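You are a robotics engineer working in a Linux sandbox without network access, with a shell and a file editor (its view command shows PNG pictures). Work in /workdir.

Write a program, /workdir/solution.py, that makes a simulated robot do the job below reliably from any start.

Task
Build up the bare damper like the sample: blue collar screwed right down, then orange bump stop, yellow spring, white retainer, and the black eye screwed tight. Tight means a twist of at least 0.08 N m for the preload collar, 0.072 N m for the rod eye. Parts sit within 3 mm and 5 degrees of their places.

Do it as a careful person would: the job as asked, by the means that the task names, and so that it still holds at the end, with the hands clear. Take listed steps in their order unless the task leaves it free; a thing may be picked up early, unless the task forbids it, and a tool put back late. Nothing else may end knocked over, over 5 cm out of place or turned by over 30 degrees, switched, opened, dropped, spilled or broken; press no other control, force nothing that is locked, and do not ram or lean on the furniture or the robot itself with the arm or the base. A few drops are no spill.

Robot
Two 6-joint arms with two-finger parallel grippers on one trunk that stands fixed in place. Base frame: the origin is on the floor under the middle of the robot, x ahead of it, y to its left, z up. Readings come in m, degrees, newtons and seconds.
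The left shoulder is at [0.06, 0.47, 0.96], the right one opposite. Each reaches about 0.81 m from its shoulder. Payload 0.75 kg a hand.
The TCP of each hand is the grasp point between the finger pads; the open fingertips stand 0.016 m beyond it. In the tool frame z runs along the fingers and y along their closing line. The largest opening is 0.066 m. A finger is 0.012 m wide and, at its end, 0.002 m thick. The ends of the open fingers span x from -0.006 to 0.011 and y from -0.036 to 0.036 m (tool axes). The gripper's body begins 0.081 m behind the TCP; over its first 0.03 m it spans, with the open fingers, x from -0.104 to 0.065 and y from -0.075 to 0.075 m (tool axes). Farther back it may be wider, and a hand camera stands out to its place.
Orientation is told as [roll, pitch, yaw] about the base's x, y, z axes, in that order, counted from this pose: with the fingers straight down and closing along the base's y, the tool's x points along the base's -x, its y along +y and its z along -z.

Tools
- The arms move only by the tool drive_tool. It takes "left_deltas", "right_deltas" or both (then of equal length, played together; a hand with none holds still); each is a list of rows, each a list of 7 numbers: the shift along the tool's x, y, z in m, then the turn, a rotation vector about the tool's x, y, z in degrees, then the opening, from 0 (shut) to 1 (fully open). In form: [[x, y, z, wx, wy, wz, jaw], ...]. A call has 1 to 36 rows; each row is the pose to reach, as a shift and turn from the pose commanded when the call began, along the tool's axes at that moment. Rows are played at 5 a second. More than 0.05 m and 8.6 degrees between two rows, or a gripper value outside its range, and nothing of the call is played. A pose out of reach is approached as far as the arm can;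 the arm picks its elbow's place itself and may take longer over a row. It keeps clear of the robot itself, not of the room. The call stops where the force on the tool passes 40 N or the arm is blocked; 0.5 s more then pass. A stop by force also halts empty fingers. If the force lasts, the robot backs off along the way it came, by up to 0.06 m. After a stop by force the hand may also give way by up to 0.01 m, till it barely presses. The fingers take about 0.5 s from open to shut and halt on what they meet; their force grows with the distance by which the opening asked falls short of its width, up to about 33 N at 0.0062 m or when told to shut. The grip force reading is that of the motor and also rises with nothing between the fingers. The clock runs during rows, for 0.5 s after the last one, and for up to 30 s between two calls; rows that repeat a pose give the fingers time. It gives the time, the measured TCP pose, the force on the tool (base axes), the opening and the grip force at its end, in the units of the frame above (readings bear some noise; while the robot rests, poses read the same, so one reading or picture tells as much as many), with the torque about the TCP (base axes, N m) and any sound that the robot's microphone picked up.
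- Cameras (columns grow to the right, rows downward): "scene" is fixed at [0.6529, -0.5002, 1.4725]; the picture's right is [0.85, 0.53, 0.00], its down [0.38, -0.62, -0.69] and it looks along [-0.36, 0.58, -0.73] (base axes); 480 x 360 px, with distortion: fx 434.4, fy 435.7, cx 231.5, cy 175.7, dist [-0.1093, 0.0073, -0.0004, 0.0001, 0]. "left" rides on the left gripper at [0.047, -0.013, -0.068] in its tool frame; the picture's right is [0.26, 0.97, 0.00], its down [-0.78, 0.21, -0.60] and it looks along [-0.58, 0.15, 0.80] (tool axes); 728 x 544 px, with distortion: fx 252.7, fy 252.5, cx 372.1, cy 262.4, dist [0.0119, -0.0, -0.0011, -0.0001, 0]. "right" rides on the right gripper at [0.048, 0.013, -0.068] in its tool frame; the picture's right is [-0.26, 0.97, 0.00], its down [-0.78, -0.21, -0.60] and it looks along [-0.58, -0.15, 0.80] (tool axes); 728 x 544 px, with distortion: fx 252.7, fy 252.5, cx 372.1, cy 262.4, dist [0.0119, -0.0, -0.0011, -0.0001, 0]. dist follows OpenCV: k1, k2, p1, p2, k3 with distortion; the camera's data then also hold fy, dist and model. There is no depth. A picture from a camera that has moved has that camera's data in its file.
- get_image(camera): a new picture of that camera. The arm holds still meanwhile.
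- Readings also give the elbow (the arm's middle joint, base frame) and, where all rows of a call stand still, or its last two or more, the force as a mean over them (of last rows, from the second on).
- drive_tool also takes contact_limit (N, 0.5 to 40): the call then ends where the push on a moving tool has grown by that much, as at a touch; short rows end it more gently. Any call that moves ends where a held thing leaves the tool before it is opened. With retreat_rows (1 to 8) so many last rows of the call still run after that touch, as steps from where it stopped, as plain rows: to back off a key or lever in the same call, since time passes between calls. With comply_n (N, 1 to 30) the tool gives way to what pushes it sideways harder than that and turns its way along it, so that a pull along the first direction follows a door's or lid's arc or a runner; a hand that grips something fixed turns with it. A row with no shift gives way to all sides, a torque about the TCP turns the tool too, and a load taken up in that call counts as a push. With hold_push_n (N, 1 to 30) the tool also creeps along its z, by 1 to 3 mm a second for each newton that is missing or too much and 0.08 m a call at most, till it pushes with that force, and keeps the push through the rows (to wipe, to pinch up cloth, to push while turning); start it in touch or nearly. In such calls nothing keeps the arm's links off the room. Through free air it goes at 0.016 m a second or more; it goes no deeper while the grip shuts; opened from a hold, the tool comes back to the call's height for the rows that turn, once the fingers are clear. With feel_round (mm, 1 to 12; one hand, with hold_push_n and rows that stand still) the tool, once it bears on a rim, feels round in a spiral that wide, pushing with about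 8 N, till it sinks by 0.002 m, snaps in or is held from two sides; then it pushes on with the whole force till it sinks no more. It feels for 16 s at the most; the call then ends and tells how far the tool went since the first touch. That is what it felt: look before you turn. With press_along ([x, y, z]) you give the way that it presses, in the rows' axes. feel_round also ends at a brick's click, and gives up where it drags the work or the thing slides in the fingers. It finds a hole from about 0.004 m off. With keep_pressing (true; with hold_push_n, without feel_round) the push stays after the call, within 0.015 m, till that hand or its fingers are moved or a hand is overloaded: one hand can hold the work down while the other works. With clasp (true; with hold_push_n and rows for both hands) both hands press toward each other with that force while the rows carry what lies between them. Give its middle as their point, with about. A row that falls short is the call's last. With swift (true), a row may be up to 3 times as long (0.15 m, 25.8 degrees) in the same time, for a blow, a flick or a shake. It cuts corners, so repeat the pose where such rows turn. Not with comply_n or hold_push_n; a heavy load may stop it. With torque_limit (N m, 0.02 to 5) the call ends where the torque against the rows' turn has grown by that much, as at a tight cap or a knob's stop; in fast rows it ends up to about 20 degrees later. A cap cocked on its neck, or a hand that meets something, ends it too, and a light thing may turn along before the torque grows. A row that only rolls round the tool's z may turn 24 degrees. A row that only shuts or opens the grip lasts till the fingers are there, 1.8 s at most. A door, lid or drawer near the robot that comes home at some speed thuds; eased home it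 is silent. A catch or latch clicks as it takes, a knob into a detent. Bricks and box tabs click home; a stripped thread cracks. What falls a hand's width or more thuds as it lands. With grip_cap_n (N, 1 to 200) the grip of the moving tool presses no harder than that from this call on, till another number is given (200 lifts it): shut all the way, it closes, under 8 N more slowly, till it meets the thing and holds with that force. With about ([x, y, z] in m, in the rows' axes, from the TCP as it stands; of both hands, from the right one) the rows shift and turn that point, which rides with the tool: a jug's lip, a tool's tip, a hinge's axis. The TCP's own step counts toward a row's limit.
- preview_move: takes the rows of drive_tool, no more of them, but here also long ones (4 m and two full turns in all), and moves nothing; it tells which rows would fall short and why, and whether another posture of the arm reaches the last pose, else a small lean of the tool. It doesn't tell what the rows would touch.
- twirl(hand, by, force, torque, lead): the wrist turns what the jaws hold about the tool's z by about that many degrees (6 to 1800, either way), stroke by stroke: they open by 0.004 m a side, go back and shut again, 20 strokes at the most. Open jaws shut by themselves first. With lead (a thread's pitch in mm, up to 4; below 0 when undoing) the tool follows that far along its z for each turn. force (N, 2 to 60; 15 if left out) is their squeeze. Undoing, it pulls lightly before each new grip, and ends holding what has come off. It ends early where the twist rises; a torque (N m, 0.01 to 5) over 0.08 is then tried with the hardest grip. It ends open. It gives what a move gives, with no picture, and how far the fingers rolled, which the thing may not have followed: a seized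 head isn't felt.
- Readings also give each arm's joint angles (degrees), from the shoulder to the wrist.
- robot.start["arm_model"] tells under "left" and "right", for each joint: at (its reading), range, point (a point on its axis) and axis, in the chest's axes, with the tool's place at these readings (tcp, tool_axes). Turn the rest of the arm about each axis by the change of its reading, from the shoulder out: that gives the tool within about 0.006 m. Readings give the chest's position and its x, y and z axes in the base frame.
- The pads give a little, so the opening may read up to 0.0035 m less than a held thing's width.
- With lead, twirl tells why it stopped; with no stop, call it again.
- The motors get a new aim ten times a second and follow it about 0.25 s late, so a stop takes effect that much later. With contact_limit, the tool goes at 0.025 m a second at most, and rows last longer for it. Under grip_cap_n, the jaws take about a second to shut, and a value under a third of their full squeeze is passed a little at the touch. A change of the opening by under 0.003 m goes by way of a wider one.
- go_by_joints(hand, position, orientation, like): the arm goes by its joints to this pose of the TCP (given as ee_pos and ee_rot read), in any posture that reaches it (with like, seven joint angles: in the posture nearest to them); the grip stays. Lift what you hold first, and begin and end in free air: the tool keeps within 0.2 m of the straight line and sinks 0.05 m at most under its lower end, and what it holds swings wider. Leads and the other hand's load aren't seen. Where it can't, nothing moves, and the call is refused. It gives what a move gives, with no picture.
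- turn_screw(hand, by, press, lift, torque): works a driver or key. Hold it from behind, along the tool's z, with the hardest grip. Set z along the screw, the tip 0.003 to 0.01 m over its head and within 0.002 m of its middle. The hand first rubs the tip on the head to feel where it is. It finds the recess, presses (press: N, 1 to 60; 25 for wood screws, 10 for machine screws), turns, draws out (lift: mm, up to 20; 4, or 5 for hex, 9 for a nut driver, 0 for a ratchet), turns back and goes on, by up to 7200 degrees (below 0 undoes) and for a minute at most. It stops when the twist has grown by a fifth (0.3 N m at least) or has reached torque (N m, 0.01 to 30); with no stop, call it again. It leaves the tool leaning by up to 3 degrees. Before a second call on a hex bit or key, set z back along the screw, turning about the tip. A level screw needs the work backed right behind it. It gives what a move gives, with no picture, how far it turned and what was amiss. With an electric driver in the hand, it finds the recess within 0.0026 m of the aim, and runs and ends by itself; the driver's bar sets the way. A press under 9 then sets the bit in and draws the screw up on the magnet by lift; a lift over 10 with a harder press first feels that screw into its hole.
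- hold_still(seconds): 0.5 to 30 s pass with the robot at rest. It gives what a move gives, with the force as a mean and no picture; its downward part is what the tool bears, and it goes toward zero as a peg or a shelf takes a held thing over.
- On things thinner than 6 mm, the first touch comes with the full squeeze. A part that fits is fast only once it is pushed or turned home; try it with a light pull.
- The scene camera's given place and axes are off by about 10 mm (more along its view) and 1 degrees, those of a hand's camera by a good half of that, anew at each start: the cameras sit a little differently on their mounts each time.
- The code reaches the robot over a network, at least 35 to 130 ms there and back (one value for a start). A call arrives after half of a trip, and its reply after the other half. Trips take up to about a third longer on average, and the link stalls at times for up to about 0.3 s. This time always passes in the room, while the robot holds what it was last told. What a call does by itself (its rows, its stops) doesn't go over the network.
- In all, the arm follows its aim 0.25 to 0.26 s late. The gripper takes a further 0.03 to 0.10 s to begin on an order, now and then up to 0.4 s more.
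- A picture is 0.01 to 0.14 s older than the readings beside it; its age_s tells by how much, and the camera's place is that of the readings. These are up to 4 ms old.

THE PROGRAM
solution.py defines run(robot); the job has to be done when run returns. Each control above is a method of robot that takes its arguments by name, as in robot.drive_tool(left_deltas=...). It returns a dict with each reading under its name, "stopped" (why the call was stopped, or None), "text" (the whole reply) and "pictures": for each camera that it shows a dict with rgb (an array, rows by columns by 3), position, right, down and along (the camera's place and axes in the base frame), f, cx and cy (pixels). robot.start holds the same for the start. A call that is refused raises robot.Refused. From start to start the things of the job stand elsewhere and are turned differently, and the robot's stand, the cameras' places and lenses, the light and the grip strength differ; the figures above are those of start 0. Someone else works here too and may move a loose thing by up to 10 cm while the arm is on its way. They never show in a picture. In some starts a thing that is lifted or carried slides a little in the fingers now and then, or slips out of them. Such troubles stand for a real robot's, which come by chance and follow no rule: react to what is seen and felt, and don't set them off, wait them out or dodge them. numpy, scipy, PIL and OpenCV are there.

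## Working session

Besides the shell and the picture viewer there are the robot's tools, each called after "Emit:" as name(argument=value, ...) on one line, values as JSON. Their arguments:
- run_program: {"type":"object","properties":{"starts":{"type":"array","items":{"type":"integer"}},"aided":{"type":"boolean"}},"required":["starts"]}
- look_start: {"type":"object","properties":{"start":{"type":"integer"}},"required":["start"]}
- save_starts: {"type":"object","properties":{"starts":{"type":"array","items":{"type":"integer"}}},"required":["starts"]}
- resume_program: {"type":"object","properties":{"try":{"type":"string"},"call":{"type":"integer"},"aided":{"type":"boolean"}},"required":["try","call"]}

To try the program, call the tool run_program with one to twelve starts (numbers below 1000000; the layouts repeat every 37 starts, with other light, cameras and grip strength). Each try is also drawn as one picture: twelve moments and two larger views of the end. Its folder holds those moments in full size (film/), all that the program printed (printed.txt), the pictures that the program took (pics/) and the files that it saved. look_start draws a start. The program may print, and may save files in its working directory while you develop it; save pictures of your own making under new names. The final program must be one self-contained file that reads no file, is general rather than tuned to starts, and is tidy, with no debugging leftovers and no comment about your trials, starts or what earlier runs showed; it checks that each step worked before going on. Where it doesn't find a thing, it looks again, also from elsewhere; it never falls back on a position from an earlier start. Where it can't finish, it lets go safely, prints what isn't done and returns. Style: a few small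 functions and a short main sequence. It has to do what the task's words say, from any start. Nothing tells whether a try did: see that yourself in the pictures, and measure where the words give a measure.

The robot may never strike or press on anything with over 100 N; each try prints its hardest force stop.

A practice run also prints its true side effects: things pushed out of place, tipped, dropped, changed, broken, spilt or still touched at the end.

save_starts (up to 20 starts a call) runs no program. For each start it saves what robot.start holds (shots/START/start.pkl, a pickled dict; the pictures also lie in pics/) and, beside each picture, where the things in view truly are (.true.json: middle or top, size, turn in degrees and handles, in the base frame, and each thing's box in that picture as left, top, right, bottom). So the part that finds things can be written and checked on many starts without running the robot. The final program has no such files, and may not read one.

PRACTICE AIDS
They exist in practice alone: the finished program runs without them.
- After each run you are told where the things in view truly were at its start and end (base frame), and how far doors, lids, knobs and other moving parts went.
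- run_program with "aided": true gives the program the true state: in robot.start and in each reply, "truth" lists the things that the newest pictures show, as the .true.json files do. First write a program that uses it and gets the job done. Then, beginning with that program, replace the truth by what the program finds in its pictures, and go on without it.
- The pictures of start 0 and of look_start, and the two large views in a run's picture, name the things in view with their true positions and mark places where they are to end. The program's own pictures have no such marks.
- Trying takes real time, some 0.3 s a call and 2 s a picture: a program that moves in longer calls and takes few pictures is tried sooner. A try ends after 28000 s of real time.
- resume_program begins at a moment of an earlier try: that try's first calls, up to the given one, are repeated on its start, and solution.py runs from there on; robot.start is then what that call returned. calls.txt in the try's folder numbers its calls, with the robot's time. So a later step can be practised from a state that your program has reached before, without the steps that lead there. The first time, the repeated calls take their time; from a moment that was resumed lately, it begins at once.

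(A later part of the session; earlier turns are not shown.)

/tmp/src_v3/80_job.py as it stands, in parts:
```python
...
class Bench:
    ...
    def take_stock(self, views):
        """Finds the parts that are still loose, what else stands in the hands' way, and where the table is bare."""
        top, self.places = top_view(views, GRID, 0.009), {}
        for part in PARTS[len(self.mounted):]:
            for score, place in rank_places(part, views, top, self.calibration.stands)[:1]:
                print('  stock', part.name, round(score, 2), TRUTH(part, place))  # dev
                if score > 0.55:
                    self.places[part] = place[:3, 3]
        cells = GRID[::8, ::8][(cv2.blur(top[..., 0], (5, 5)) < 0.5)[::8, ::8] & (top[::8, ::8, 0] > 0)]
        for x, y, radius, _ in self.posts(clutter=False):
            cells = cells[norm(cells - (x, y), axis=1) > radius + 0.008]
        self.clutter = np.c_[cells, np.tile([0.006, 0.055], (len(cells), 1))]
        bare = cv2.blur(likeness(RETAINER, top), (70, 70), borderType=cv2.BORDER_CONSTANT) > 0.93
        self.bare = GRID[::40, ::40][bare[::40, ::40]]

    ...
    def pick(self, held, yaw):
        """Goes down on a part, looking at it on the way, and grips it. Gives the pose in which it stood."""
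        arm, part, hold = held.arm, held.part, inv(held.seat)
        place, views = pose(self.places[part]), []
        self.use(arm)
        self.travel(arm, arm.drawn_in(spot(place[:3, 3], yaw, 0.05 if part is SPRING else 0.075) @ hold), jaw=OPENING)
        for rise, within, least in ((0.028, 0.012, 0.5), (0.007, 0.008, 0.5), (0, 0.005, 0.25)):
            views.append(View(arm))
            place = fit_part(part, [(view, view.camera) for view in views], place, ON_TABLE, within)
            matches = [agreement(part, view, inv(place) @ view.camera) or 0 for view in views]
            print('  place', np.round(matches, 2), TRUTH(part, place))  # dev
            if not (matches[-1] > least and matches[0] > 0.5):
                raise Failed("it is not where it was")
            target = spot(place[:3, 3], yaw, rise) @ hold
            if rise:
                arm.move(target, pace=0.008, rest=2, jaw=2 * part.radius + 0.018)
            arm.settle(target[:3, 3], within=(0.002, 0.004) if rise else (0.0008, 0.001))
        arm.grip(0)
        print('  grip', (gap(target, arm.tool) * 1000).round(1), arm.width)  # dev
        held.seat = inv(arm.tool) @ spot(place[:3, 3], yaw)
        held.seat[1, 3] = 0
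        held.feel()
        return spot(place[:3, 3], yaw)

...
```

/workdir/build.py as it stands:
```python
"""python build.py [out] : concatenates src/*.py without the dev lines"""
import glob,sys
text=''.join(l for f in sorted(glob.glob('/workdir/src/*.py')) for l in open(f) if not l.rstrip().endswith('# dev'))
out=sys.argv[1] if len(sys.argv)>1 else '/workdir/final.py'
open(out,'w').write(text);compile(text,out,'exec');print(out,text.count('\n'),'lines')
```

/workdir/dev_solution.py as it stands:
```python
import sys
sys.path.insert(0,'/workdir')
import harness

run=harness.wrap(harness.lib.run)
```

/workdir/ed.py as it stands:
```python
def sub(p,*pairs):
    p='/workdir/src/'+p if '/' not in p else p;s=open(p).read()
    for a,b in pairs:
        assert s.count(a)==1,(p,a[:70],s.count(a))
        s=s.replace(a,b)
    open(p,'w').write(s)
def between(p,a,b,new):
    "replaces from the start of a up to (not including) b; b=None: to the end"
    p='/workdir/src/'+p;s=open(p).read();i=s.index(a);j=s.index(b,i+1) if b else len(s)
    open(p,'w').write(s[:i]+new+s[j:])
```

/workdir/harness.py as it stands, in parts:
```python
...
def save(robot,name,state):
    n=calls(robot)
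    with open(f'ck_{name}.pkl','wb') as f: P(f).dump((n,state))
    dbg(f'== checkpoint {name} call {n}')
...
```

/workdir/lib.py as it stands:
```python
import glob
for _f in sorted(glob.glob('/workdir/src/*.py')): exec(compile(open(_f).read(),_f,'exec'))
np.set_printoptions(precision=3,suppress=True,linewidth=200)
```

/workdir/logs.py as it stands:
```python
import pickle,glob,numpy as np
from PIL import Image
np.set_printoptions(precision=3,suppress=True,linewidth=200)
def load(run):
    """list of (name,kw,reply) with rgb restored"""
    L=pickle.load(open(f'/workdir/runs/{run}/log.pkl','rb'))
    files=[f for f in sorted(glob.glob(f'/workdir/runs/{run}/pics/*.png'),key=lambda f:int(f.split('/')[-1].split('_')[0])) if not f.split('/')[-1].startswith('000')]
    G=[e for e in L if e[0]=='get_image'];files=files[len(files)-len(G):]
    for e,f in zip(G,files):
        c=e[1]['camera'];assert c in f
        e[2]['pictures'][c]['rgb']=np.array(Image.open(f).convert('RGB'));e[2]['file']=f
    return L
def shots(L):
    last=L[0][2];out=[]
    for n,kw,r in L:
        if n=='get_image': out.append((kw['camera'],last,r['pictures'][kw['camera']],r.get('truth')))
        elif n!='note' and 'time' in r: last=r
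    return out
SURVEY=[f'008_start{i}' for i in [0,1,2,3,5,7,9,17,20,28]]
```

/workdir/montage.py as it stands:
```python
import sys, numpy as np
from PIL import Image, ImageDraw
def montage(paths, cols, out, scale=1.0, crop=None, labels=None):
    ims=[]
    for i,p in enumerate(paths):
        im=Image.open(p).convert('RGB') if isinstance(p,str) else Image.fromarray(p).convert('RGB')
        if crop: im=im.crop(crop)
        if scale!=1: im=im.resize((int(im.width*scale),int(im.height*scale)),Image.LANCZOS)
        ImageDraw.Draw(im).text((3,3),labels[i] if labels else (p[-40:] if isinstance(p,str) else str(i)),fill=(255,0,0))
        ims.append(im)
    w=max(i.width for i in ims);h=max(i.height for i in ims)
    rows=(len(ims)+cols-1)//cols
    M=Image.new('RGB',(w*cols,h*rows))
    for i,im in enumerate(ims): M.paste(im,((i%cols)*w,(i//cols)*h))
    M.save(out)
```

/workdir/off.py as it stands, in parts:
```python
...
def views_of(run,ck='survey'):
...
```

```bash
cd /workdir; python - <<'E'
import glob,re,numpy as np,collections
P=collections.defaultdict(list)
for f in glob.glob('/workdir/runs/02[5-6]_*/dbg.txt'):
    part='?'
    for l in open(f):
        m=re.match(r'(\w.*) (plan|set out) ',l)
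        if m: part=m[1]
        m=re.match(r'  place \[(.*?)\] E\[(.*?)\]',l)
        if m:
            v=list(map(float,m[1].split()));P[part,bool(np.linalg.norm(np.array(m[2].split(),float)[:2])<15),len(v)].append(v[-1])
for k in sorted(P): print(k,len(P[k]),np.sort(P[k])[:5] if k[1] else np.sort(P[k])[-5:])
from off import *
b,vs=views_of('026_start14')
from PIL import Image
Image.fromarray(np.hstack([v.rgb[40:400,150:600] for v in vs if v.n in (242,244)])).save('/tmp/v.png')
E
```

```text
('black rod eye', True, 1) 8 [0.57 0.65 0.76 0.82 0.92]
('black rod eye', True, 2) 8 [0.49 0.62 0.74 0.78 0.82]
('black rod eye', True, 3) 7 [0.54 0.59 0.74 0.81 0.83]
('blue collar', False, 2) 1 [0.]
('blue collar', True, 1) 11 [0.99 1.   1.   1.   1.  ]
('blue collar', True, 2) 10 [1. 1. 1. 1. 1.]
('blue collar', True, 3) 10 [1. 1. 1. 1. 1.]
('orange bump stop', True, 1) 9 [1. 1. 1. 1. 1.]
('orange bump stop', True, 2) 9 [1. 1. 1. 1. 1.]
('orange bump stop', True, 3) 9 [0.96 1.   1.   1.   1.  ]
('white retainer', False, 2) 1 [0.02]
('white retainer', True, 1) 9 [1. 1. 1. 1. 1.]
('white retainer', True, 2) 8 [0.9 1.  1.  1.  1. ]
('white retainer', True, 3) 8 [0.76 0.81 0.91 0.93 0.94]
('yellow spring', True, 1) 13 [0.98 0.99 0.99 1.   1.  ]
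('yellow spring', True, 2) 13 [0.88 0.88 0.89 0.9  0.91]
('yellow spring', True, 3) 13 [0.84 0.84 0.84 0.85 0.86]
```

View /tmp/v.png

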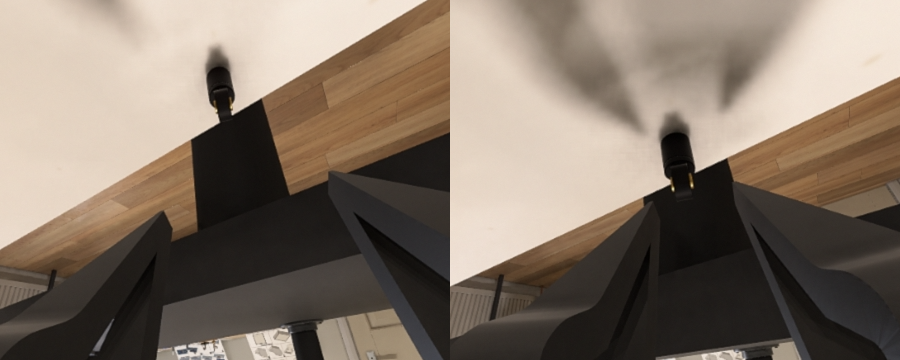

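```bash
cd /workdir; cat > /tmp/e4.py <<'E'
import sys;sys.path.insert(0,'/workdir')
from ed import *
sub('src/80_job.py',
('if score > 0.55:','if score > 0.42:'),
('((0.028, 0.012, 0.5), (0.007, 0.008, 0.5), (0, 0.005, 0.25))','((0.028, 0.012, 0.4), (0.007, 0.008, 0.3), (0, 0.005, 0.25))'),
('matches[0] > 0.5','matches[0] > 0.4'))
E
python /tmp/e4.py; python build.py; cp dev_solution.py solution.py
timeout 300 python replay.py 026_start13 | tail -3; tail -12 /tmp/rp/dbg.txt
```

```text
/workdir/final.py 1307 lines
!! call 46 blue collar: it is not in the fingers hand z0.7689 T[382  67 754] y-24 t0
log ends/differs at 52: get_image
  stock orange bump stop 1.0 E[ 2. -3.  0.] t0/0
  stock yellow spring 0.83 E[ 3. -4.  0.] t0/0
  stock white retainer 0.97 E[-0.  -4.   0.5] t0/0
  stock black rod eye 0.81 E[ 1. -4.  0.] t0/0
== checkpoint survey call 34
blue collar plan 0.87 right 25 59 [ -7. 103.]
  place [1.] E[ 3.5 -3.2 -1.1] t0/0
  place [1. 1.] E[ 3.6 -3.3 -0.6] t0/0
  place [1. 1. 1.] E[ 3.6 -3.2 -0.7] t0/0
  grip [ 0.3 -1.1 -0.2  3.   5.1  0.9] 0.0511
The blue collar: it is not in the fingers.
!! call 46 blue collar: it is not in the fingers hand z0.7689 T[382  67 754] y-24 t0
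```

Emit:
run_program(starts=[2,15,16,18,19,21,22,23], aided=true)

```text
start 2: the program ran to its end; ended at 989 s after 536 calls; force stops 0; side effects: none; picture: runs/027_start2/film.png
truly, at the start (base frame, m): bump stop middle [0.36, 0.106, 0.756], turned -29.0 degrees; coil spring middle [0.457, 0.112, 0.787], turned -39.0 degrees; spring retainer middle [0.442, -0.115, 0.754], turned -22.0 degrees; preload collar middle [0.409, 0.051, 0.754], turned -171.0 degrees; rod eye middle [0.509, -0.087, 0.765], turned -126.0 degrees; hub carrier middle [0.617, 0.189, 0.766], turned -120.0 degrees; hub carrier middle [0.618, 0.236, 0.766], turned -70.0 degrees; model shock absorber middle [0.617, 0.135, 0.757], turned -90.0 degrees; model shock absorber middle [0.617, 0.1, 0.757], turned -90.0 degrees; shock absorber rod middle [0.642, 0.135, 0.757], slid to -0.0 (shut 0.0, open 0.011); shock absorber rod middle [0.642, 0.1, 0.757], slid to -0.0 (shut 0.0, open 0.011); tester switch middle [0.69, 0.16, 0.78], slid to 0.0 (shut 0.0, open 0.01); drive shaft middle [0.678, 0.31, 0.753], turned -94.0 degrees; tester knob middle [0.72, 0.155, 0.782], turned to 45.0 degrees (shut 0.0, open 135.0)
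truly, at the end (base frame, m): bump stop middle [0.485, 0.01, 0.844], turned 21.0 degrees; coil spring middle [0.485, 0.009, 0.833], turned -57.0 degrees; spring retainer middle [0.485, 0.01, 0.869], turned 165.0 degrees; preload collar middle [0.485, 0.01, 0.791], turned 165.0 degrees; rod eye middle [0.485, 0.01, 0.889], turned -121.0 degrees; cooling head middle [0.46, -0.405, 0.764], turned -90.0 degrees; cylinder liner middle [0.44, -0.475, 0.755], turned -90.0 degrees; silencer middle [0.565, -0.378, 0.757], turned -90.0 degrees
truly, parts that move: shock absorber rod slides from 0 (shut) to 11 (open) mm: -0 at the start, -0 to -0 on the way, -0 at the end; tester switch slides from 0 (shut) to 10 (open) mm: 0 at the start, 0 to 0 on the way, 0 at the end; tester knob turns from 0 (shut) to 135 (open) degrees: 45 at the start, 45 to 45 on the way, 45 at the end; servo arm turns from -70 (shut) to 70 (open) degrees: 20 at the start, 20 to 20 on the way, 20 at the end; top desk cabinet drawer slides from 0 (shut) to 315 (open) mm: 0 at the start, 0 to 0 on the way, 0 at the end; second desk cabinet drawer slides from 0 (shut) to 315 (open) mm: 0 at the start, 0 to 0 on the way, 0 at the end
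!! call 181 orange bump stop: it is not where it was hand z0.8003 T[451 143 756] y-9 t0
!! call 254 orange bump stop: it is not in the fingers hand z0.8654 T[485  10 844] y21 t0
collar T[485  10 791] y165 t0 | stop T[485  10 844] y21 t0 | spring T[485   9 833] y-57 t0 | retainer T[485  10 869] y165 t0 | eye T[485  10 889] y-121 t0

start 15: the program ran to its end; ended at 1086 s after 535 calls; force stops 0; side effects: none; picture: runs/027_start15/film.png
truly, at the start (base frame, m): bump stop middle [0.349, 0.037, 0.756], turned 59.0 degrees; coil spring middle [0.443, 0.165, 0.787], turned 143.0 degrees; spring retainer middle [0.37, -0.135, 0.754], turned 149.0 degrees; preload collar middle [0.435, 0.059, 0.754], turned 171.0 degrees; rod eye middle [0.324, -0.121, 0.765], turned 113.0 degrees; wide model wheel middle [0.58, -0.24, 0.776], turned -90.0 degrees; narrow model wheel middle [0.575, -0.135, 0.771], turned -40.0 degrees; cooling head middle [0.41, -0.455, 0.764], turned -90.0 degrees; silencer middle [0.515, -0.428, 0.757], turned -90.0 degrees; wide model wheel middle [0.685, -0.24, 0.776], turned -65.0 degrees; narrow model wheel middle [0.68, -0.135, 0.771], turned -15.0 degrees; cylinder liner middle [0.39, -0.525, 0.755], turned -90.0 degrees; model shock absorber middle [0.567, 0.05, 0.757], turned -90.0 degrees; wheel nut middle [0.565, 0.185, 0.78], turned -70.0 degrees; shock absorber rod middle [0.592, 0.05, 0.757], slid to -0.0 (shut 0.0, open 0.011); hub carrier middle [0.567, 0.139, 0.766], turned -120.0 degrees
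truly, at the end (base frame, m): bump stop middle [0.435, -0.04, 0.844], turned 76.0 degrees; coil spring middle [0.435, -0.04, 0.833], turned 124.0 degrees; spring retainer middle [0.435, -0.04, 0.869], turned -170.0 degrees; preload collar middle [0.435, -0.04, 0.791], turned 137.0 degrees; rod eye middle [0.435, -0.04, 0.889], turned 11.0 degrees; cooling head middle [0.41, -0.455, 0.764], turned -90.0 degrees; cylinder liner middle [0.39, -0.525, 0.755], turned -90.0 degrees; silencer middle [0.515, -0.428, 0.757], turned -90.0 degrees
truly, parts that move: shock absorber rod slides from 0 (shut) to 11 (open) mm: -0 at the start, -0 to -0 on the way, -0 at the end; tester switch slides from 0 (shut) to 10 (open) mm: 0 at the start, 0 to 0 on the way, 0 at the end; tester knob turns from 0 (shut) to 135 (open) degrees: 45 at the start, 45 to 45 on the way, 45 at the end; servo arm turns from -70 (shut) to 70 (open) degrees: 20 at the start, 20 to 20 on the way, 20 at the end; top desk cabinet drawer slides from 0 (shut) to 315 (open) mm: 0 at the start, 0 to 0 on the way, 0 at the end; second desk cabinet drawer slides from 0 (shut) to 315 (open) mm: 0 at the start, 0 to 0 on the way, 0 at the end
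!! call 41 blue collar: it is not where it was hand z0.7955 T[374 134 754] y174 t0
!! call 314 black rod eye: it is not where it was hand z0.8031 T[ 324 -121  765] y113 t0
!! call 358 black rod eye: it is not where it was hand z0.782 T[ 324 -121  765] y113 t0
!! call 401 black rod eye: it is not where it was hand z0.8028 T[ 324 -121  765] y113 t0
collar T[435 -40 791] y137 t0 | stop T[435 -40 844] y76 t0 | spring T[435 -40 833] y124 t0 | retainer T[435 -40 869] y-170 t0 | eye T[435 -40 889] y11 t0

start 16: the program ran to its end; ended at 1117 s after 591 calls; force stops 0; side effects: none; picture: runs/027_start16/film.png
truly, at the start (base frame, m): bump stop middle [0.436, 0.051, 0.756], turned -107.0 degrees; coil spring middle [0.504, 0.103, 0.787], turned 14.0 degrees; spring retainer middle [0.449, -0.127, 0.754], turned 90.0 degrees; preload collar middle [0.398, 0.197, 0.754], turned -24.0 degrees; rod eye middle [0.479, 0.034, 0.765], turned 52.0 degrees; narrow model wheel middle [0.625, -0.135, 0.771], turned -40.0 degrees; model shock absorber middle [0.617, 0.05, 0.757], turned -90.0 degrees; wide model wheel middle [0.63, -0.24, 0.776], turned -90.0 degrees; model shock absorber middle [0.617, 0.085, 0.757], turned -90.0 degrees; shock absorber rod middle [0.642, 0.05, 0.757], slid to -0.0 (shut 0.0, open 0.011); shock absorber rod middle [0.642, 0.085, 0.757], slid to -0.0 (shut 0.0, open 0.011); hub carrier middle [0.617, 0.139, 0.766], turned -120.0 degrees
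truly, at the end (base frame, m): bump stop middle [0.485, -0.04, 0.844], turned -61.0 degrees; coil spring middle [0.484, -0.04, 0.833], turned 21.0 degrees; spring retainer middle [0.485, -0.04, 0.869], turned 125.0 degrees; preload collar middle [0.485, -0.04, 0.791], turned -51.0 degrees; rod eye middle [0.386, -0.022, 0.765], turned 23.0 degrees; cooling head middle [0.46, -0.455, 0.764], turned -90.0 degrees; cylinder liner middle [0.44, -0.525, 0.755], turned -90.0 degrees; silencer middle [0.565, -0.428, 0.757], turned -90.0 degrees
truly, parts that move: shock absorber rod slides from 0 (shut) to 11 (open) mm: -0 at the start, -0 to -0 on the way, -0 at the end; tester switch slides from 0 (shut) to 10 (open) mm: 0 at the start, 0 to 0 on the way, 0 at the end; tester knob turns from 0 (shut) to 135 (open) degrees: 45 at the start, 45 to 45 on the way, 45 at the end; servo arm turns from -70 (shut) to 70 (open) degrees: 20 at the start, 20 to 20 on the way, 20 at the end; top desk cabinet drawer slides from 0 (shut) to 315 (open) mm: 0 at the start, 0 to 0 on the way, 0 at the end
!! call 40 blue collar: it is not where it was hand z0.7994 T[378 107 754] y-22 t0
!! call 343 black rod eye: it is not where it was hand z0.8037 T[386 -22 765] y23 t0
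!! call 385 black rod eye: it is not where it was hand z0.8043 T[386 -22 765] y23 t0
!! call 427 black rod eye: it is not where it was hand z0.802 T[386 -22 765] y23 t0
!! call 471 black rod eye: it is not where it was hand z0.7851 T[386 -22 765] y23 t0
!! call 513 black rod eye: it is not where it was hand z0.804 T[386 -22 765] y23 t0
!! call 556 black rod eye: it is not where it was hand z0.7831 T[386 -22 765] y23 t0
collar T[485 -40 791] y-51 t0 | stop T[485 -40 844] y-61 t0 | spring T[484 -40 833] y21 t0 | retainer T[485 -40 869] y125 t0 | eye T[386 -22 765] y23 t0

start 18: the program ran to its end; ended at 826 s after 407 calls; force stops 0; side effects: none; picture: runs/027_start18/film.png
truly, at the start (base frame, m): bump stop middle [0.396, 0.189, 0.756], turned 83.0 degrees; coil spring middle [0.46, 0.224, 0.787], turned 18.0 degrees; spring retainer middle [0.381, -0.045, 0.754], turned 24.0 degrees; preload collar middle [0.461, 0.041, 0.754], turned -102.0 degrees; rod eye middle [0.362, -0.219, 0.765], turned -82.0 degrees
truly, at the end (base frame, m): bump stop middle [0.485, -0.04, 0.844], turned 78.0 degrees; coil spring middle [0.485, -0.039, 0.833], turned 14.0 degrees; spring retainer middle [0.485, -0.04, 0.869], turned 0.0 degrees; preload collar middle [0.485, -0.04, 0.791], turned -78.0 degrees; rod eye middle [0.485, -0.04, 0.889], turned 148.0 degrees; cooling head middle [0.46, -0.455, 0.764], turned -90.0 degrees; cylinder liner middle [0.44, -0.525, 0.755], turned -90.0 degrees; silencer middle [0.565, -0.428, 0.757], turned -90.0 degrees
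truly, parts that move: shock absorber rod slides from 0 (shut) to 11 (open) mm: -0 at the start, -0 to -0 on the way, -0 at the end; tester switch slides from 0 (shut) to 10 (open) mm: 0 at the start, 0 to 0 on the way, 0 at the end; tester knob turns from 0 (shut) to 135 (open) degrees: 45 at the start, 45 to 45 on the way, 45 at the end; servo arm turns from -70 (shut) to 70 (open) degrees: 20 at the start, 20 to 20 on the way, 20 at the end; top desk cabinet drawer slides from 0 (shut) to 315 (open) mm: 0 at the start, 0 to 0 on the way, 0 at the end; second desk cabinet drawer slides from 0 (shut) to 315 (open) mm: 0 at the start, 0 to 0 on the way, 0 at the end
!! call 143 orange bump stop: it is not where it was hand z0.795 T[346 138 756] y86 t0
collar T[485 -40 791] y-78 t0 | stop T[485 -40 844] y78 t0 | spring T[485 -39 833] y14 t0 | retainer T[485 -40 869] y0 t0 | eye T[485 -40 889] y148 t0

start 19: the program ran to its end; ended at 782 s after 399 calls; force stops 0; side effects: none; picture: runs/027_start19/film.png
truly, at the start (base frame, m): bump stop middle [0.371, 0.007, 0.756], turned 178.0 degrees; coil spring middle [0.348, 0.176, 0.787], turned -34.0 degrees; spring retainer middle [0.329, -0.103, 0.754], turned -32.0 degrees; preload collar middle [0.412, 0.1, 0.754], turned 142.0 degrees; rod eye middle [0.301, -0.185, 0.765], turned 51.0 degrees; hub carrier middle [0.567, 0.139, 0.766], turned -120.0 degrees; hub carrier middle [0.568, 0.186, 0.766], turned -70.0 degrees; model shock absorber middle [0.567, 0.085, 0.757], turned -90.0 degrees; model shock absorber middle [0.567, 0.05, 0.757], turned -90.0 degrees; shock absorber rod middle [0.592, 0.085, 0.757], slid to -0.0 (shut 0.0, open 0.011); shock absorber rod middle [0.592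, 0.05, 0.757], slid to -0.0 (shut 0.0, open 0.011); tester switch middle [0.64, 0.11, 0.78], slid to 0.0 (shut 0.0, open 0.01); narrow model wheel middle [0.575, -0.135, 0.771], turned -40.0 degrees; wide model wheel middle [0.58, -0.24, 0.776], turned -90.0 degrees; drive shaft middle [0.628, 0.26, 0.753], turned -94.0 degrees; tester knob middle [0.67, 0.105, 0.782], turned to 45.0 degrees (shut 0.0, open 135.0)
truly, at the end (base frame, m): bump stop middle [0.435, -0.04, 0.844], turned 122.0 degrees; coil spring middle [0.435, -0.04, 0.833], turned -25.0 degrees; spring retainer middle [0.435, -0.04, 0.869], turned -37.0 degrees; preload collar middle [0.435, -0.04, 0.791], turned 136.0 degrees; rod eye middle [0.435, -0.04, 0.889], turned 23.0 degrees; cooling head middle [0.41, -0.455, 0.764], turned -90.0 degrees; cylinder liner middle [0.39, -0.525, 0.755], turned -90.0 degrees; silencer middle [0.515, -0.428, 0.757], turned -90.0 degrees
truly, parts that move: shock absorber rod slides from 0 (shut) to 11 (open) mm: -0 at the start, -0 to -0 on the way, -0 at the end; tester switch slides from 0 (shut) to 10 (open) mm: 0 at the start, 0 to 0 on the way, 0 at the end; tester knob turns from 0 (shut) to 135 (open) degrees: 45 at the start, 45 to 45 on the way, 45 at the end; servo arm turns from -70 (shut) to 70 (open) degrees: 20 at the start, 20 to 20 on the way, 20 at the end; top desk cabinet drawer slides from 0 (shut) to 315 (open) mm: 0 at the start, 0 to 0 on the way, 0 at the end
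collar T[435 -40 791] y136 t0 | stop T[435 -40 844] y122 t0 | spring T[435 -40 833] y-25 t0 | retainer T[435 -40 869] y-37 t0 | eye T[435 -40 889] y23 t0

start 21: the program ran to its end; ended at 707 s after 348 calls; force stops 0; side effects: none; picture: runs/027_start21/film.png
truly, at the start (base frame, m): bump stop middle [0.396, -0.04, 0.756], turned 58.0 degrees; coil spring middle [0.527, 0.005, 0.787], turned 13.0 degrees; spring retainer middle [0.387, -0.286, 0.754], turned -89.0 degrees; preload collar middle [0.45, -0.013, 0.754], turned -172.0 degrees; rod eye middle [0.421, -0.093, 0.765], turned 41.0 degrees; hub carrier middle [0.617, 0.089, 0.766], turned -120.0 degrees; hub carrier middle [0.618, 0.136, 0.766], turned -70.0 degrees; model shock absorber middle [0.617, 0.035, 0.757], turned -90.0 degrees; model shock absorber middle [0.617, 0.0, 0.757], turned -90.0 degrees; shock absorber rod middle [0.642, 0.035, 0.757], slid to -0.0 (shut 0.0, open 0.011); shock absorber rod middle [0.642, 0.0, 0.757], slid to -0.0 (shut 0.0, open 0.011); wide model wheel middle [0.63, -0.29, 0.776], turned -90.0 degrees; narrow model wheel middle [0.625, -0.185, 0.771], turned -40.0 degrees; cooling head middle [0.46, -0.505, 0.764], turned -90.0 degrees; tester switch middle [0.69, 0.06, 0.78], slid to 0.0 (shut 0.0, open 0.01)
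truly, at the end (base frame, m): bump stop middle [0.485, -0.09, 0.844], turned 16.0 degrees; coil spring middle [0.486, -0.09, 0.833], turned 38.0 degrees; spring retainer middle [0.485, -0.09, 0.869], turned -54.0 degrees; preload collar middle [0.485, -0.09, 0.791], turned -112.0 degrees; rod eye middle [0.485, -0.09, 0.889], turned 42.0 degrees; cooling head middle [0.46, -0.505, 0.764], turned -90.0 degrees; cylinder liner middle [0.44, -0.575, 0.755], turned -90.0 degrees; silencer middle [0.565, -0.478, 0.757], turned -90.0 degrees
truly, parts that move: shock absorber rod slides from 0 (shut) to 11 (open) mm: -0 at the start, -0 to -0 on the way, -0 at the end; tester switch slides from 0 (shut) to 10 (open) mm: 0 at the start, 0 to 0 on the way, 0 at the end; tester knob turns from 0 (shut) to 135 (open) degrees: 45 at the start, 45 to 45 on the way, 45 at the end; servo arm turns from -70 (shut) to 70 (open) degrees: 20 at the start, 20 to 20 on the way, 20 at the end; top desk cabinet drawer slides from 0 (shut) to 315 (open) mm: 0 at the start, 0 to 0 on the way, 0 at the end; second desk cabinet drawer slides from 0 (shut) to 315 (open) mm: 0 at the start, 0 to 0 on the way, 0 at the end
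collar T[485 -90 791] y-112 t0 | stop T[485 -90 844] y16 t0 | spring T[486 -90 833] y38 t0 | retainer T[485 -90 869] y-54 t0 | eye T[485 -90 889] y42 t0

start 22: the program ran to its end; ended at 739 s after 384 calls; force stops 0; side effects: none; picture: runs/027_start22/film.png
truly, at the start (base frame, m): bump stop middle [0.374, -0.023, 0.756], turned -14.0 degrees; coil spring middle [0.416, 0.154, 0.787], turned 173.0 degrees; spring retainer middle [0.476, -0.089, 0.754], turned -112.0 degrees; preload collar middle [0.463, 0.082, 0.754], turned -30.0 degrees; rod eye middle [0.416, -0.083, 0.765], turned 36.0 degrees; wheel nut middle [0.41, 0.247, 0.78], turned -25.0 degrees; wheel nut middle [0.442, 0.216, 0.78], turned -75.0 degrees; hub carrier middle [0.411, 0.25, 0.766], turned -25.0 degrees; hub carrier middle [0.445, 0.216, 0.766], turned -75.0 degrees; model shock absorber middle [0.482, 0.178, 0.757], turned -45.0 degrees; shock absorber rod middle [0.5, 0.196, 0.757], slid to -0.0 (shut 0.0, open 0.011); tester switch middle [0.516, 0.247, 0.78], slid to 0.0 (shut 0.0, open 0.01); model shock absorber middle [0.507, 0.153, 0.757], turned -45.0 degrees; shock absorber rod middle [0.525, 0.171, 0.757], slid to -0.0 (shut 0.0, open 0.011); drive shaft middle [0.402, 0.345, 0.753], turned -49.0 degrees; tester knob middle [0.541, 0.265, 0.782], turned to 45.0 degrees (shut 0.0, open 135.0)
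truly, at the end (base frame, m): bump stop middle [0.477, -0.003, 0.844], turned -53.0 degrees; coil spring middle [0.478, -0.003, 0.833], turned 161.0 degrees; spring retainer middle [0.478, -0.004, 0.869], turned -166.0 degrees; preload collar middle [0.477, -0.004, 0.791], turned -109.0 degrees; rod eye middle [0.477, -0.004, 0.889], turned -58.0 degrees; drive shaft middle [0.402, 0.345, 0.753], turned -49.0 degrees; drive shaft middle [0.417, 0.361, 0.753], turned -39.0 degrees; gearbox cover middle [0.332, 0.57, 0.761], turned -139.0 degrees; model rear wing middle [0.488, 0.417, 0.781], turned 39.0 degrees; hub carrier middle [0.411, 0.25, 0.766], turned -25.0 degrees; hub carrier middle [0.445, 0.216, 0.766], turned -75.0 degrees; tester switch middle [0.516, 0.247, 0.78], slid to 0.0 (shut 0.0, open 0.01); tester knob middle [0.541, 0.265, 0.782], turned to 45.0 degrees (shut 0.0, open 135.0); nine volt battery middle [0.564, 0.311, 0.778], turned -45.0 degrees; model shock absorber middle [0.482, 0.178, 0.757], turned -45.0 degrees; shock absorber rod middle [0.5, 0.196, 0.757], slid to -0.0 (shut 0.0, open 0.011)
truly, parts that move: shock absorber rod slides from 0 (shut) to 11 (open) mm: -0 at the start, -0 to -0 on the way, -0 at the end; tester switch slides from 0 (shut) to 10 (open) mm: 0 at the start, 0 to 0 on the way, 0 at the end; tester knob turns from 0 (shut) to 135 (open) degrees: 45 at the start, 45 to 45 on the way, 45 at the end; servo arm turns from -70 (shut) to 70 (open) degrees: 20 at the start, 20 to 20 on the way, 20 at the end; top desk cabinet drawer slides from 0 (shut) to 315 (open) mm: 0 at the start, 0 to 0 on the way, 0 at the end
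collar T[477  -4 791] y-109 t0 | stop T[477  -3 844] y-53 t0 | spring T[478  -3 833] y161 t0 | retainer T[478  -4 869] y-166 t0 | eye T[477  -4 889] y-58 t0

start 23: the program ran to its end; ended at 652 s after 342 calls; force stops 0; side effects: none; picture: runs/027_start23/film.png
truly, at the start (base frame, m): bump stop middle [0.279, -0.078, 0.756], turned -144.0 degrees; coil spring middle [0.414, -0.019, 0.787], turned -20.0 degrees; spring retainer middle [0.416, -0.278, 0.754], turned 140.0 degrees; preload collar middle [0.465, -0.156, 0.754], turned -109.0 degrees; rod eye middle [0.31, -0.113, 0.765], turned -83.0 degrees; wide model wheel middle [0.53, -0.39, 0.776], turned -90.0 degrees; narrow model wheel middle [0.525, -0.285, 0.771], turned -40.0 degrees; wheel nut middle [0.515, 0.035, 0.78], turned -70.0 degrees; wheel nut middle [0.515, -0.01, 0.78], turned -120.0 degrees; hub carrier middle [0.518, 0.036, 0.766], turned -70.0 degrees; hub carrier middle [0.517, -0.011, 0.766], turned -120.0 degrees; model shock absorber middle [0.517, -0.065, 0.757], turned -90.0 degrees; wide model wheel middle [0.635, -0.39, 0.776], turned -65.0 degrees; model shock absorber middle [0.517, -0.1, 0.757], turned -90.0 degrees; narrow model wheel middle [0.63, -0.285, 0.771], turned -15.0 degrees; shock absorber rod middle [0.542, -0.065, 0.757], slid to -0.0 (shut 0.0, open 0.011)
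truly, at the end (base frame, m): bump stop middle [0.385, -0.19, 0.844], turned 158.0 degrees; coil spring middle [0.385, -0.191, 0.833], turned -27.0 degrees; spring retainer middle [0.262, -0.184, 0.754], turned -126.0 degrees; preload collar middle [0.385, -0.19, 0.791], turned 78.0 degrees; rod eye middle [0.31, -0.113, 0.765], turned -83.0 degrees
truly, parts that move: shock absorber rod slides from 0 (shut) to 11 (open) mm: -0 at the start, -0 to -0 on the way, -0 at the end; servo arm turns from -70 (shut) to 70 (open) degrees: 20 at the start, 20 to 20 on the way, 20 at the end; tester switch slides from 0 (shut) to 10 (open) mm: 0 at the start, 0 to 0 on the way, 0 at the end; tester knob turns from 0 (shut) to 135 (open) degrees: 45 at the start, 45 to 45 on the way, 45 at the end
!! call 250 white retainer: it is not where it was hand z0.7972 T[ 463 -236  754] y151 t0
!! call 337 white retainer: it is not in the fingers hand z0.7918 T[ 262 -184  754] y-126 t0
collar T[ 385 -190  791] y78 t0 | stop T[ 385 -190  844] y158 t0 | spring T[ 385 -191  833] y-27 t0 | retainer T[ 262 -184  754] y-126 t0 | eye T[ 310 -113  765] y-83 t0
```

```bash
cd /workdir; for s in 15 16; do echo == $s; sed -n '/rod eye plan/,$p' runs/027_start$s/dbg.txt | grep -v stroke | cut -c1-130 | head -36; done; echo == 23; sed -n '/retainer plan/,$p' runs/027_start23/dbg.txt | cut -c1-150; echo == 2;  sed -n '/stop plan/,/spring plan/p' runs/027_start2/dbg.txt | cut -c1-150 | tail -22
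```

```text
== 15
black rod eye plan 0.33 right 25 83 [-26. 124.]
  place [0.46] E[3.  7.9 0.6] t0/0
  place [0.36 0.45] E[ 3.2 10.5  1.1] t0/0
The black rod eye: it is not where it was.
!! call 314 black rod eye: it is not where it was hand z0.8031 T[ 324 -121  765] y113 t0
  stock black rod eye 0.83 E[2. 0. 0.] t0/0
black rod eye plan 0.33 right 25 83 [-26. 124.]
  place [0.47] E[3.1 8.2 0.4] t0/0
  place [0.43 0.48] E[3.2 9.5 0.2] t0/0
  place [0.19 0.28 0.37] E[ 4.4 18.1  0.1] t0/0
The black rod eye: it is not where it was.
!! call 358 black rod eye: it is not where it was hand z0.782 T[ 324 -121  765] y113 t0
  stock black rod eye 0.85 E[2. 0. 0.] t0/0
black rod eye plan 0.33 right 25 83 [-26. 124.]
  place [0.46] E[2.9 8.1 0.3] t0/0
  place [0.36 0.47] E[ 3.3 10.7  0.6] t0/0
The black rod eye: it is not where it was.
!! call 401 black rod eye: it is not where it was hand z0.8028 T[ 324 -121  765] y113 t0
  stock black rod eye 0.85 E[2. 0. 0.] t0/0
black rod eye plan 0.33 right 25 83 [-26. 124.]
  place [0.46] E[3.3 8.  0.6] t0/0
  place [0.43 0.48] E[3.2 9.2 0.6] t0/0
  place [0.93 0.83 0.7 ] E[ 1.2  1.  -0.1] t0/0
  grip [ -0.    0.7   0.3  14.8 -11.4  13.7] 0.0132
  in hand 0.5 [ 0.6  0.7 -0.6] -0.2 E[ 1.7  1.5 -1.2] t1/1
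  in hand -0.5 [-0.8 -0.3 -0.1] -0.3 E[ 2.1 -0.1 -0.5] t0/0
  peck [0. 0.] [  1.4  -0.2 137.8] [  0.2  -0.1 131.5]
  peck [0. 0.] [  1.4  -0.2 137.8] [  0.2  -0.4 129.8]
  sway 0.5 [ -0.1  -0.4 127. ] T[435 -40 893] y81 t0
  down [ -0.1  -0.  127.2] T[435 -40 893] y82 t0
  seen -2.0 -3.1 T[435 -40 889] y11 t0
The damper is built up.
== 16
black rod eye plan 0.25 right 25 70 [-24. 116.]
  place [0.44] E[-1.7  7.4  0.2] t0/0
  place [0.39 0.48] E[-0.7  8.7  0.4] t0/0
The black rod eye: it is not where it was.
!! call 343 black rod eye: it is not where it was hand z0.8037 T[386 -22 765] y23 t0
  stock black rod eye 0.93 E[-5.  2.  0.] t0/0
black rod eye plan 0.25 right 25 70 [-24. 116.]
  place [0.44] E[-2.   7.   0.6] t0/0
  place [0.4  0.48] E[-0.9  8.1  0.4] t0/0
The black rod eye: it is not where it was.
!! call 385 black rod eye: it is not where it was hand z0.8043 T[386 -22 765] y23 t0
  stock black rod eye 0.89 E[-5.  2.  0.] t0/0
black rod eye plan 0.25 right 25 70 [-24. 116.]
  place [0.45] E[-2.4  7.   0.2] t0/0
  place [0.35 0.46] E[-0.8  8.9  0.5] t0/0
The black rod eye: it is not where it was.
!! call 427 black rod eye: it is not where it was hand z0.802 T[386 -22 765] y23 t0
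  stock black rod eye 0.83 E[-5.  3.  0.] t0/0
black rod eye plan 0.25 right 25 70 [-24. 116.]
  place [0.45] E[-2.1  6.5  0.2] t0/0
  place [0.4 0.5] E[-1.4  7.6  0.5] t0/0
  place [0.21 0.29 0.39] E[ 2.6 13.5  0. ] t0/0
The black rod eye: it is not where it was.
!! call 471 black rod eye: it is not where it was hand z0.7851 T[386 -22 765] y23 t0
  stock black rod eye 0.93 E[-5.  2.  0.] t0/0
black rod eye plan 0.25 right 25 70 [-24. 116.]
  place [0.45] E[-2.   7.   0.4] t0/0
  place [0.4  0.49] E[-1.3  8.1  0.8] t0/0
The black rod eye: it is not where it was.
!! call 513 black rod eye: it is not where it was hand z0.804 T[386 -22 765] y23 t0
  stock black rod eye 0.9 E[-5.  2.  0.] t0/0
black rod eye plan 0.25 right 25 70 [-24. 116.]
  place [0.46] E[-2.   7.1  0.4] t0/0
  place [0.41 0.48] E[-1.1  8.2  0.6] t0/0
  place [0.22 0.28 0.37] E[ 3.1 13.9  1. ] t0/0
The black rod eye: it is not where it was.
== 23
white retainer plan 0.5 right 25 10 [-34. 116.]
  place [1.] E[1.9 3.9 0.7] t0/0
  place [1. 1.] E[ 2.3  4.2 -0.2] t0/0
  place [1. 1. 1.] E[2.2 4.3 0. ] t0/0
  grip [ -2.3  -0.  -20.9  -8.9  10.4   2.9] 0.0
The white retainer: it is not in the fingers.
!! call 337 white retainer: it is not in the fingers hand z0.7918 T[ 262 -184  754] y-126 t0
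Stopped: row 27 steps farther than a row can; nothing moved. Not done: white retainer, black rod eye.
== 2
  grip [-0.6  0.8  0.3 -1.8 -6.8  2.6] 0.0156
  in hand 1.1 [0.9 0.6 0.7] 1.0 E[ 2.2 -5.5 -0.1] t2/2
  in hand -0.9 [-0.8 -0.4  0.4] 1.4 E[-0.1 -5.6  0.4] t0/0
  peck [0. 0.] [  0.8   0.  138.7] [  1.3   0.4 133.5]
  peck [0. 0.] [  0.8   0.  138.7] [  1.5   0.4 133.6]
  peck [0. 0.] [  0.8   0.  138.7] [  1.7   0.5 133.6]
  peck [-0.8 -0.3] [ -0.7  -0.5 137. ] [ -1.2  -0.2 133.4]
  peck [-0.8 -0.3] [ -0.7  -0.5 137. ] [ -1.2  -0.4 129.5]
  sway 0.7 [  0.1   0.  126.3] T[486  10 883] y-10 t1
  twist [  0.2  -0.1 109.1] [-10.5, 15.0, -0.1] T[485  10 865] y21 t1 T[457 112 787] y-39 t0
  down [ 0.8 -0.6 99. ] T[485  10 856] y24 t1
  seen 7.0 7.0 T[485  10 844] y20 t0
The orange bump stop: it is not in the fingers.
!! call 254 orange bump stop: it is not in the fingers hand z0.8654 T[485  10 844] y21 t0
  stock orange bump stop 0.33 E[126.  81. -88.] t0/0
  stock yellow spring 0.89 E[ 2. -6.  0.] t0/0
  stock white retainer 1.0 E[-3.  -6.   0.5] t0/0
  stock black rod eye 0.86 E[-1. -7.  0.] t0/0
orange bump stop plan 0.38 left 25 None [-98.   2.]
  down [-0.2  0.3 85.8] T[485  10 844] y21 t0
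  seen -0.5 -6.2 T[485  10 844] y21 t0
yellow spring plan 0.64 left 25 -42 [-83. -13.]
```

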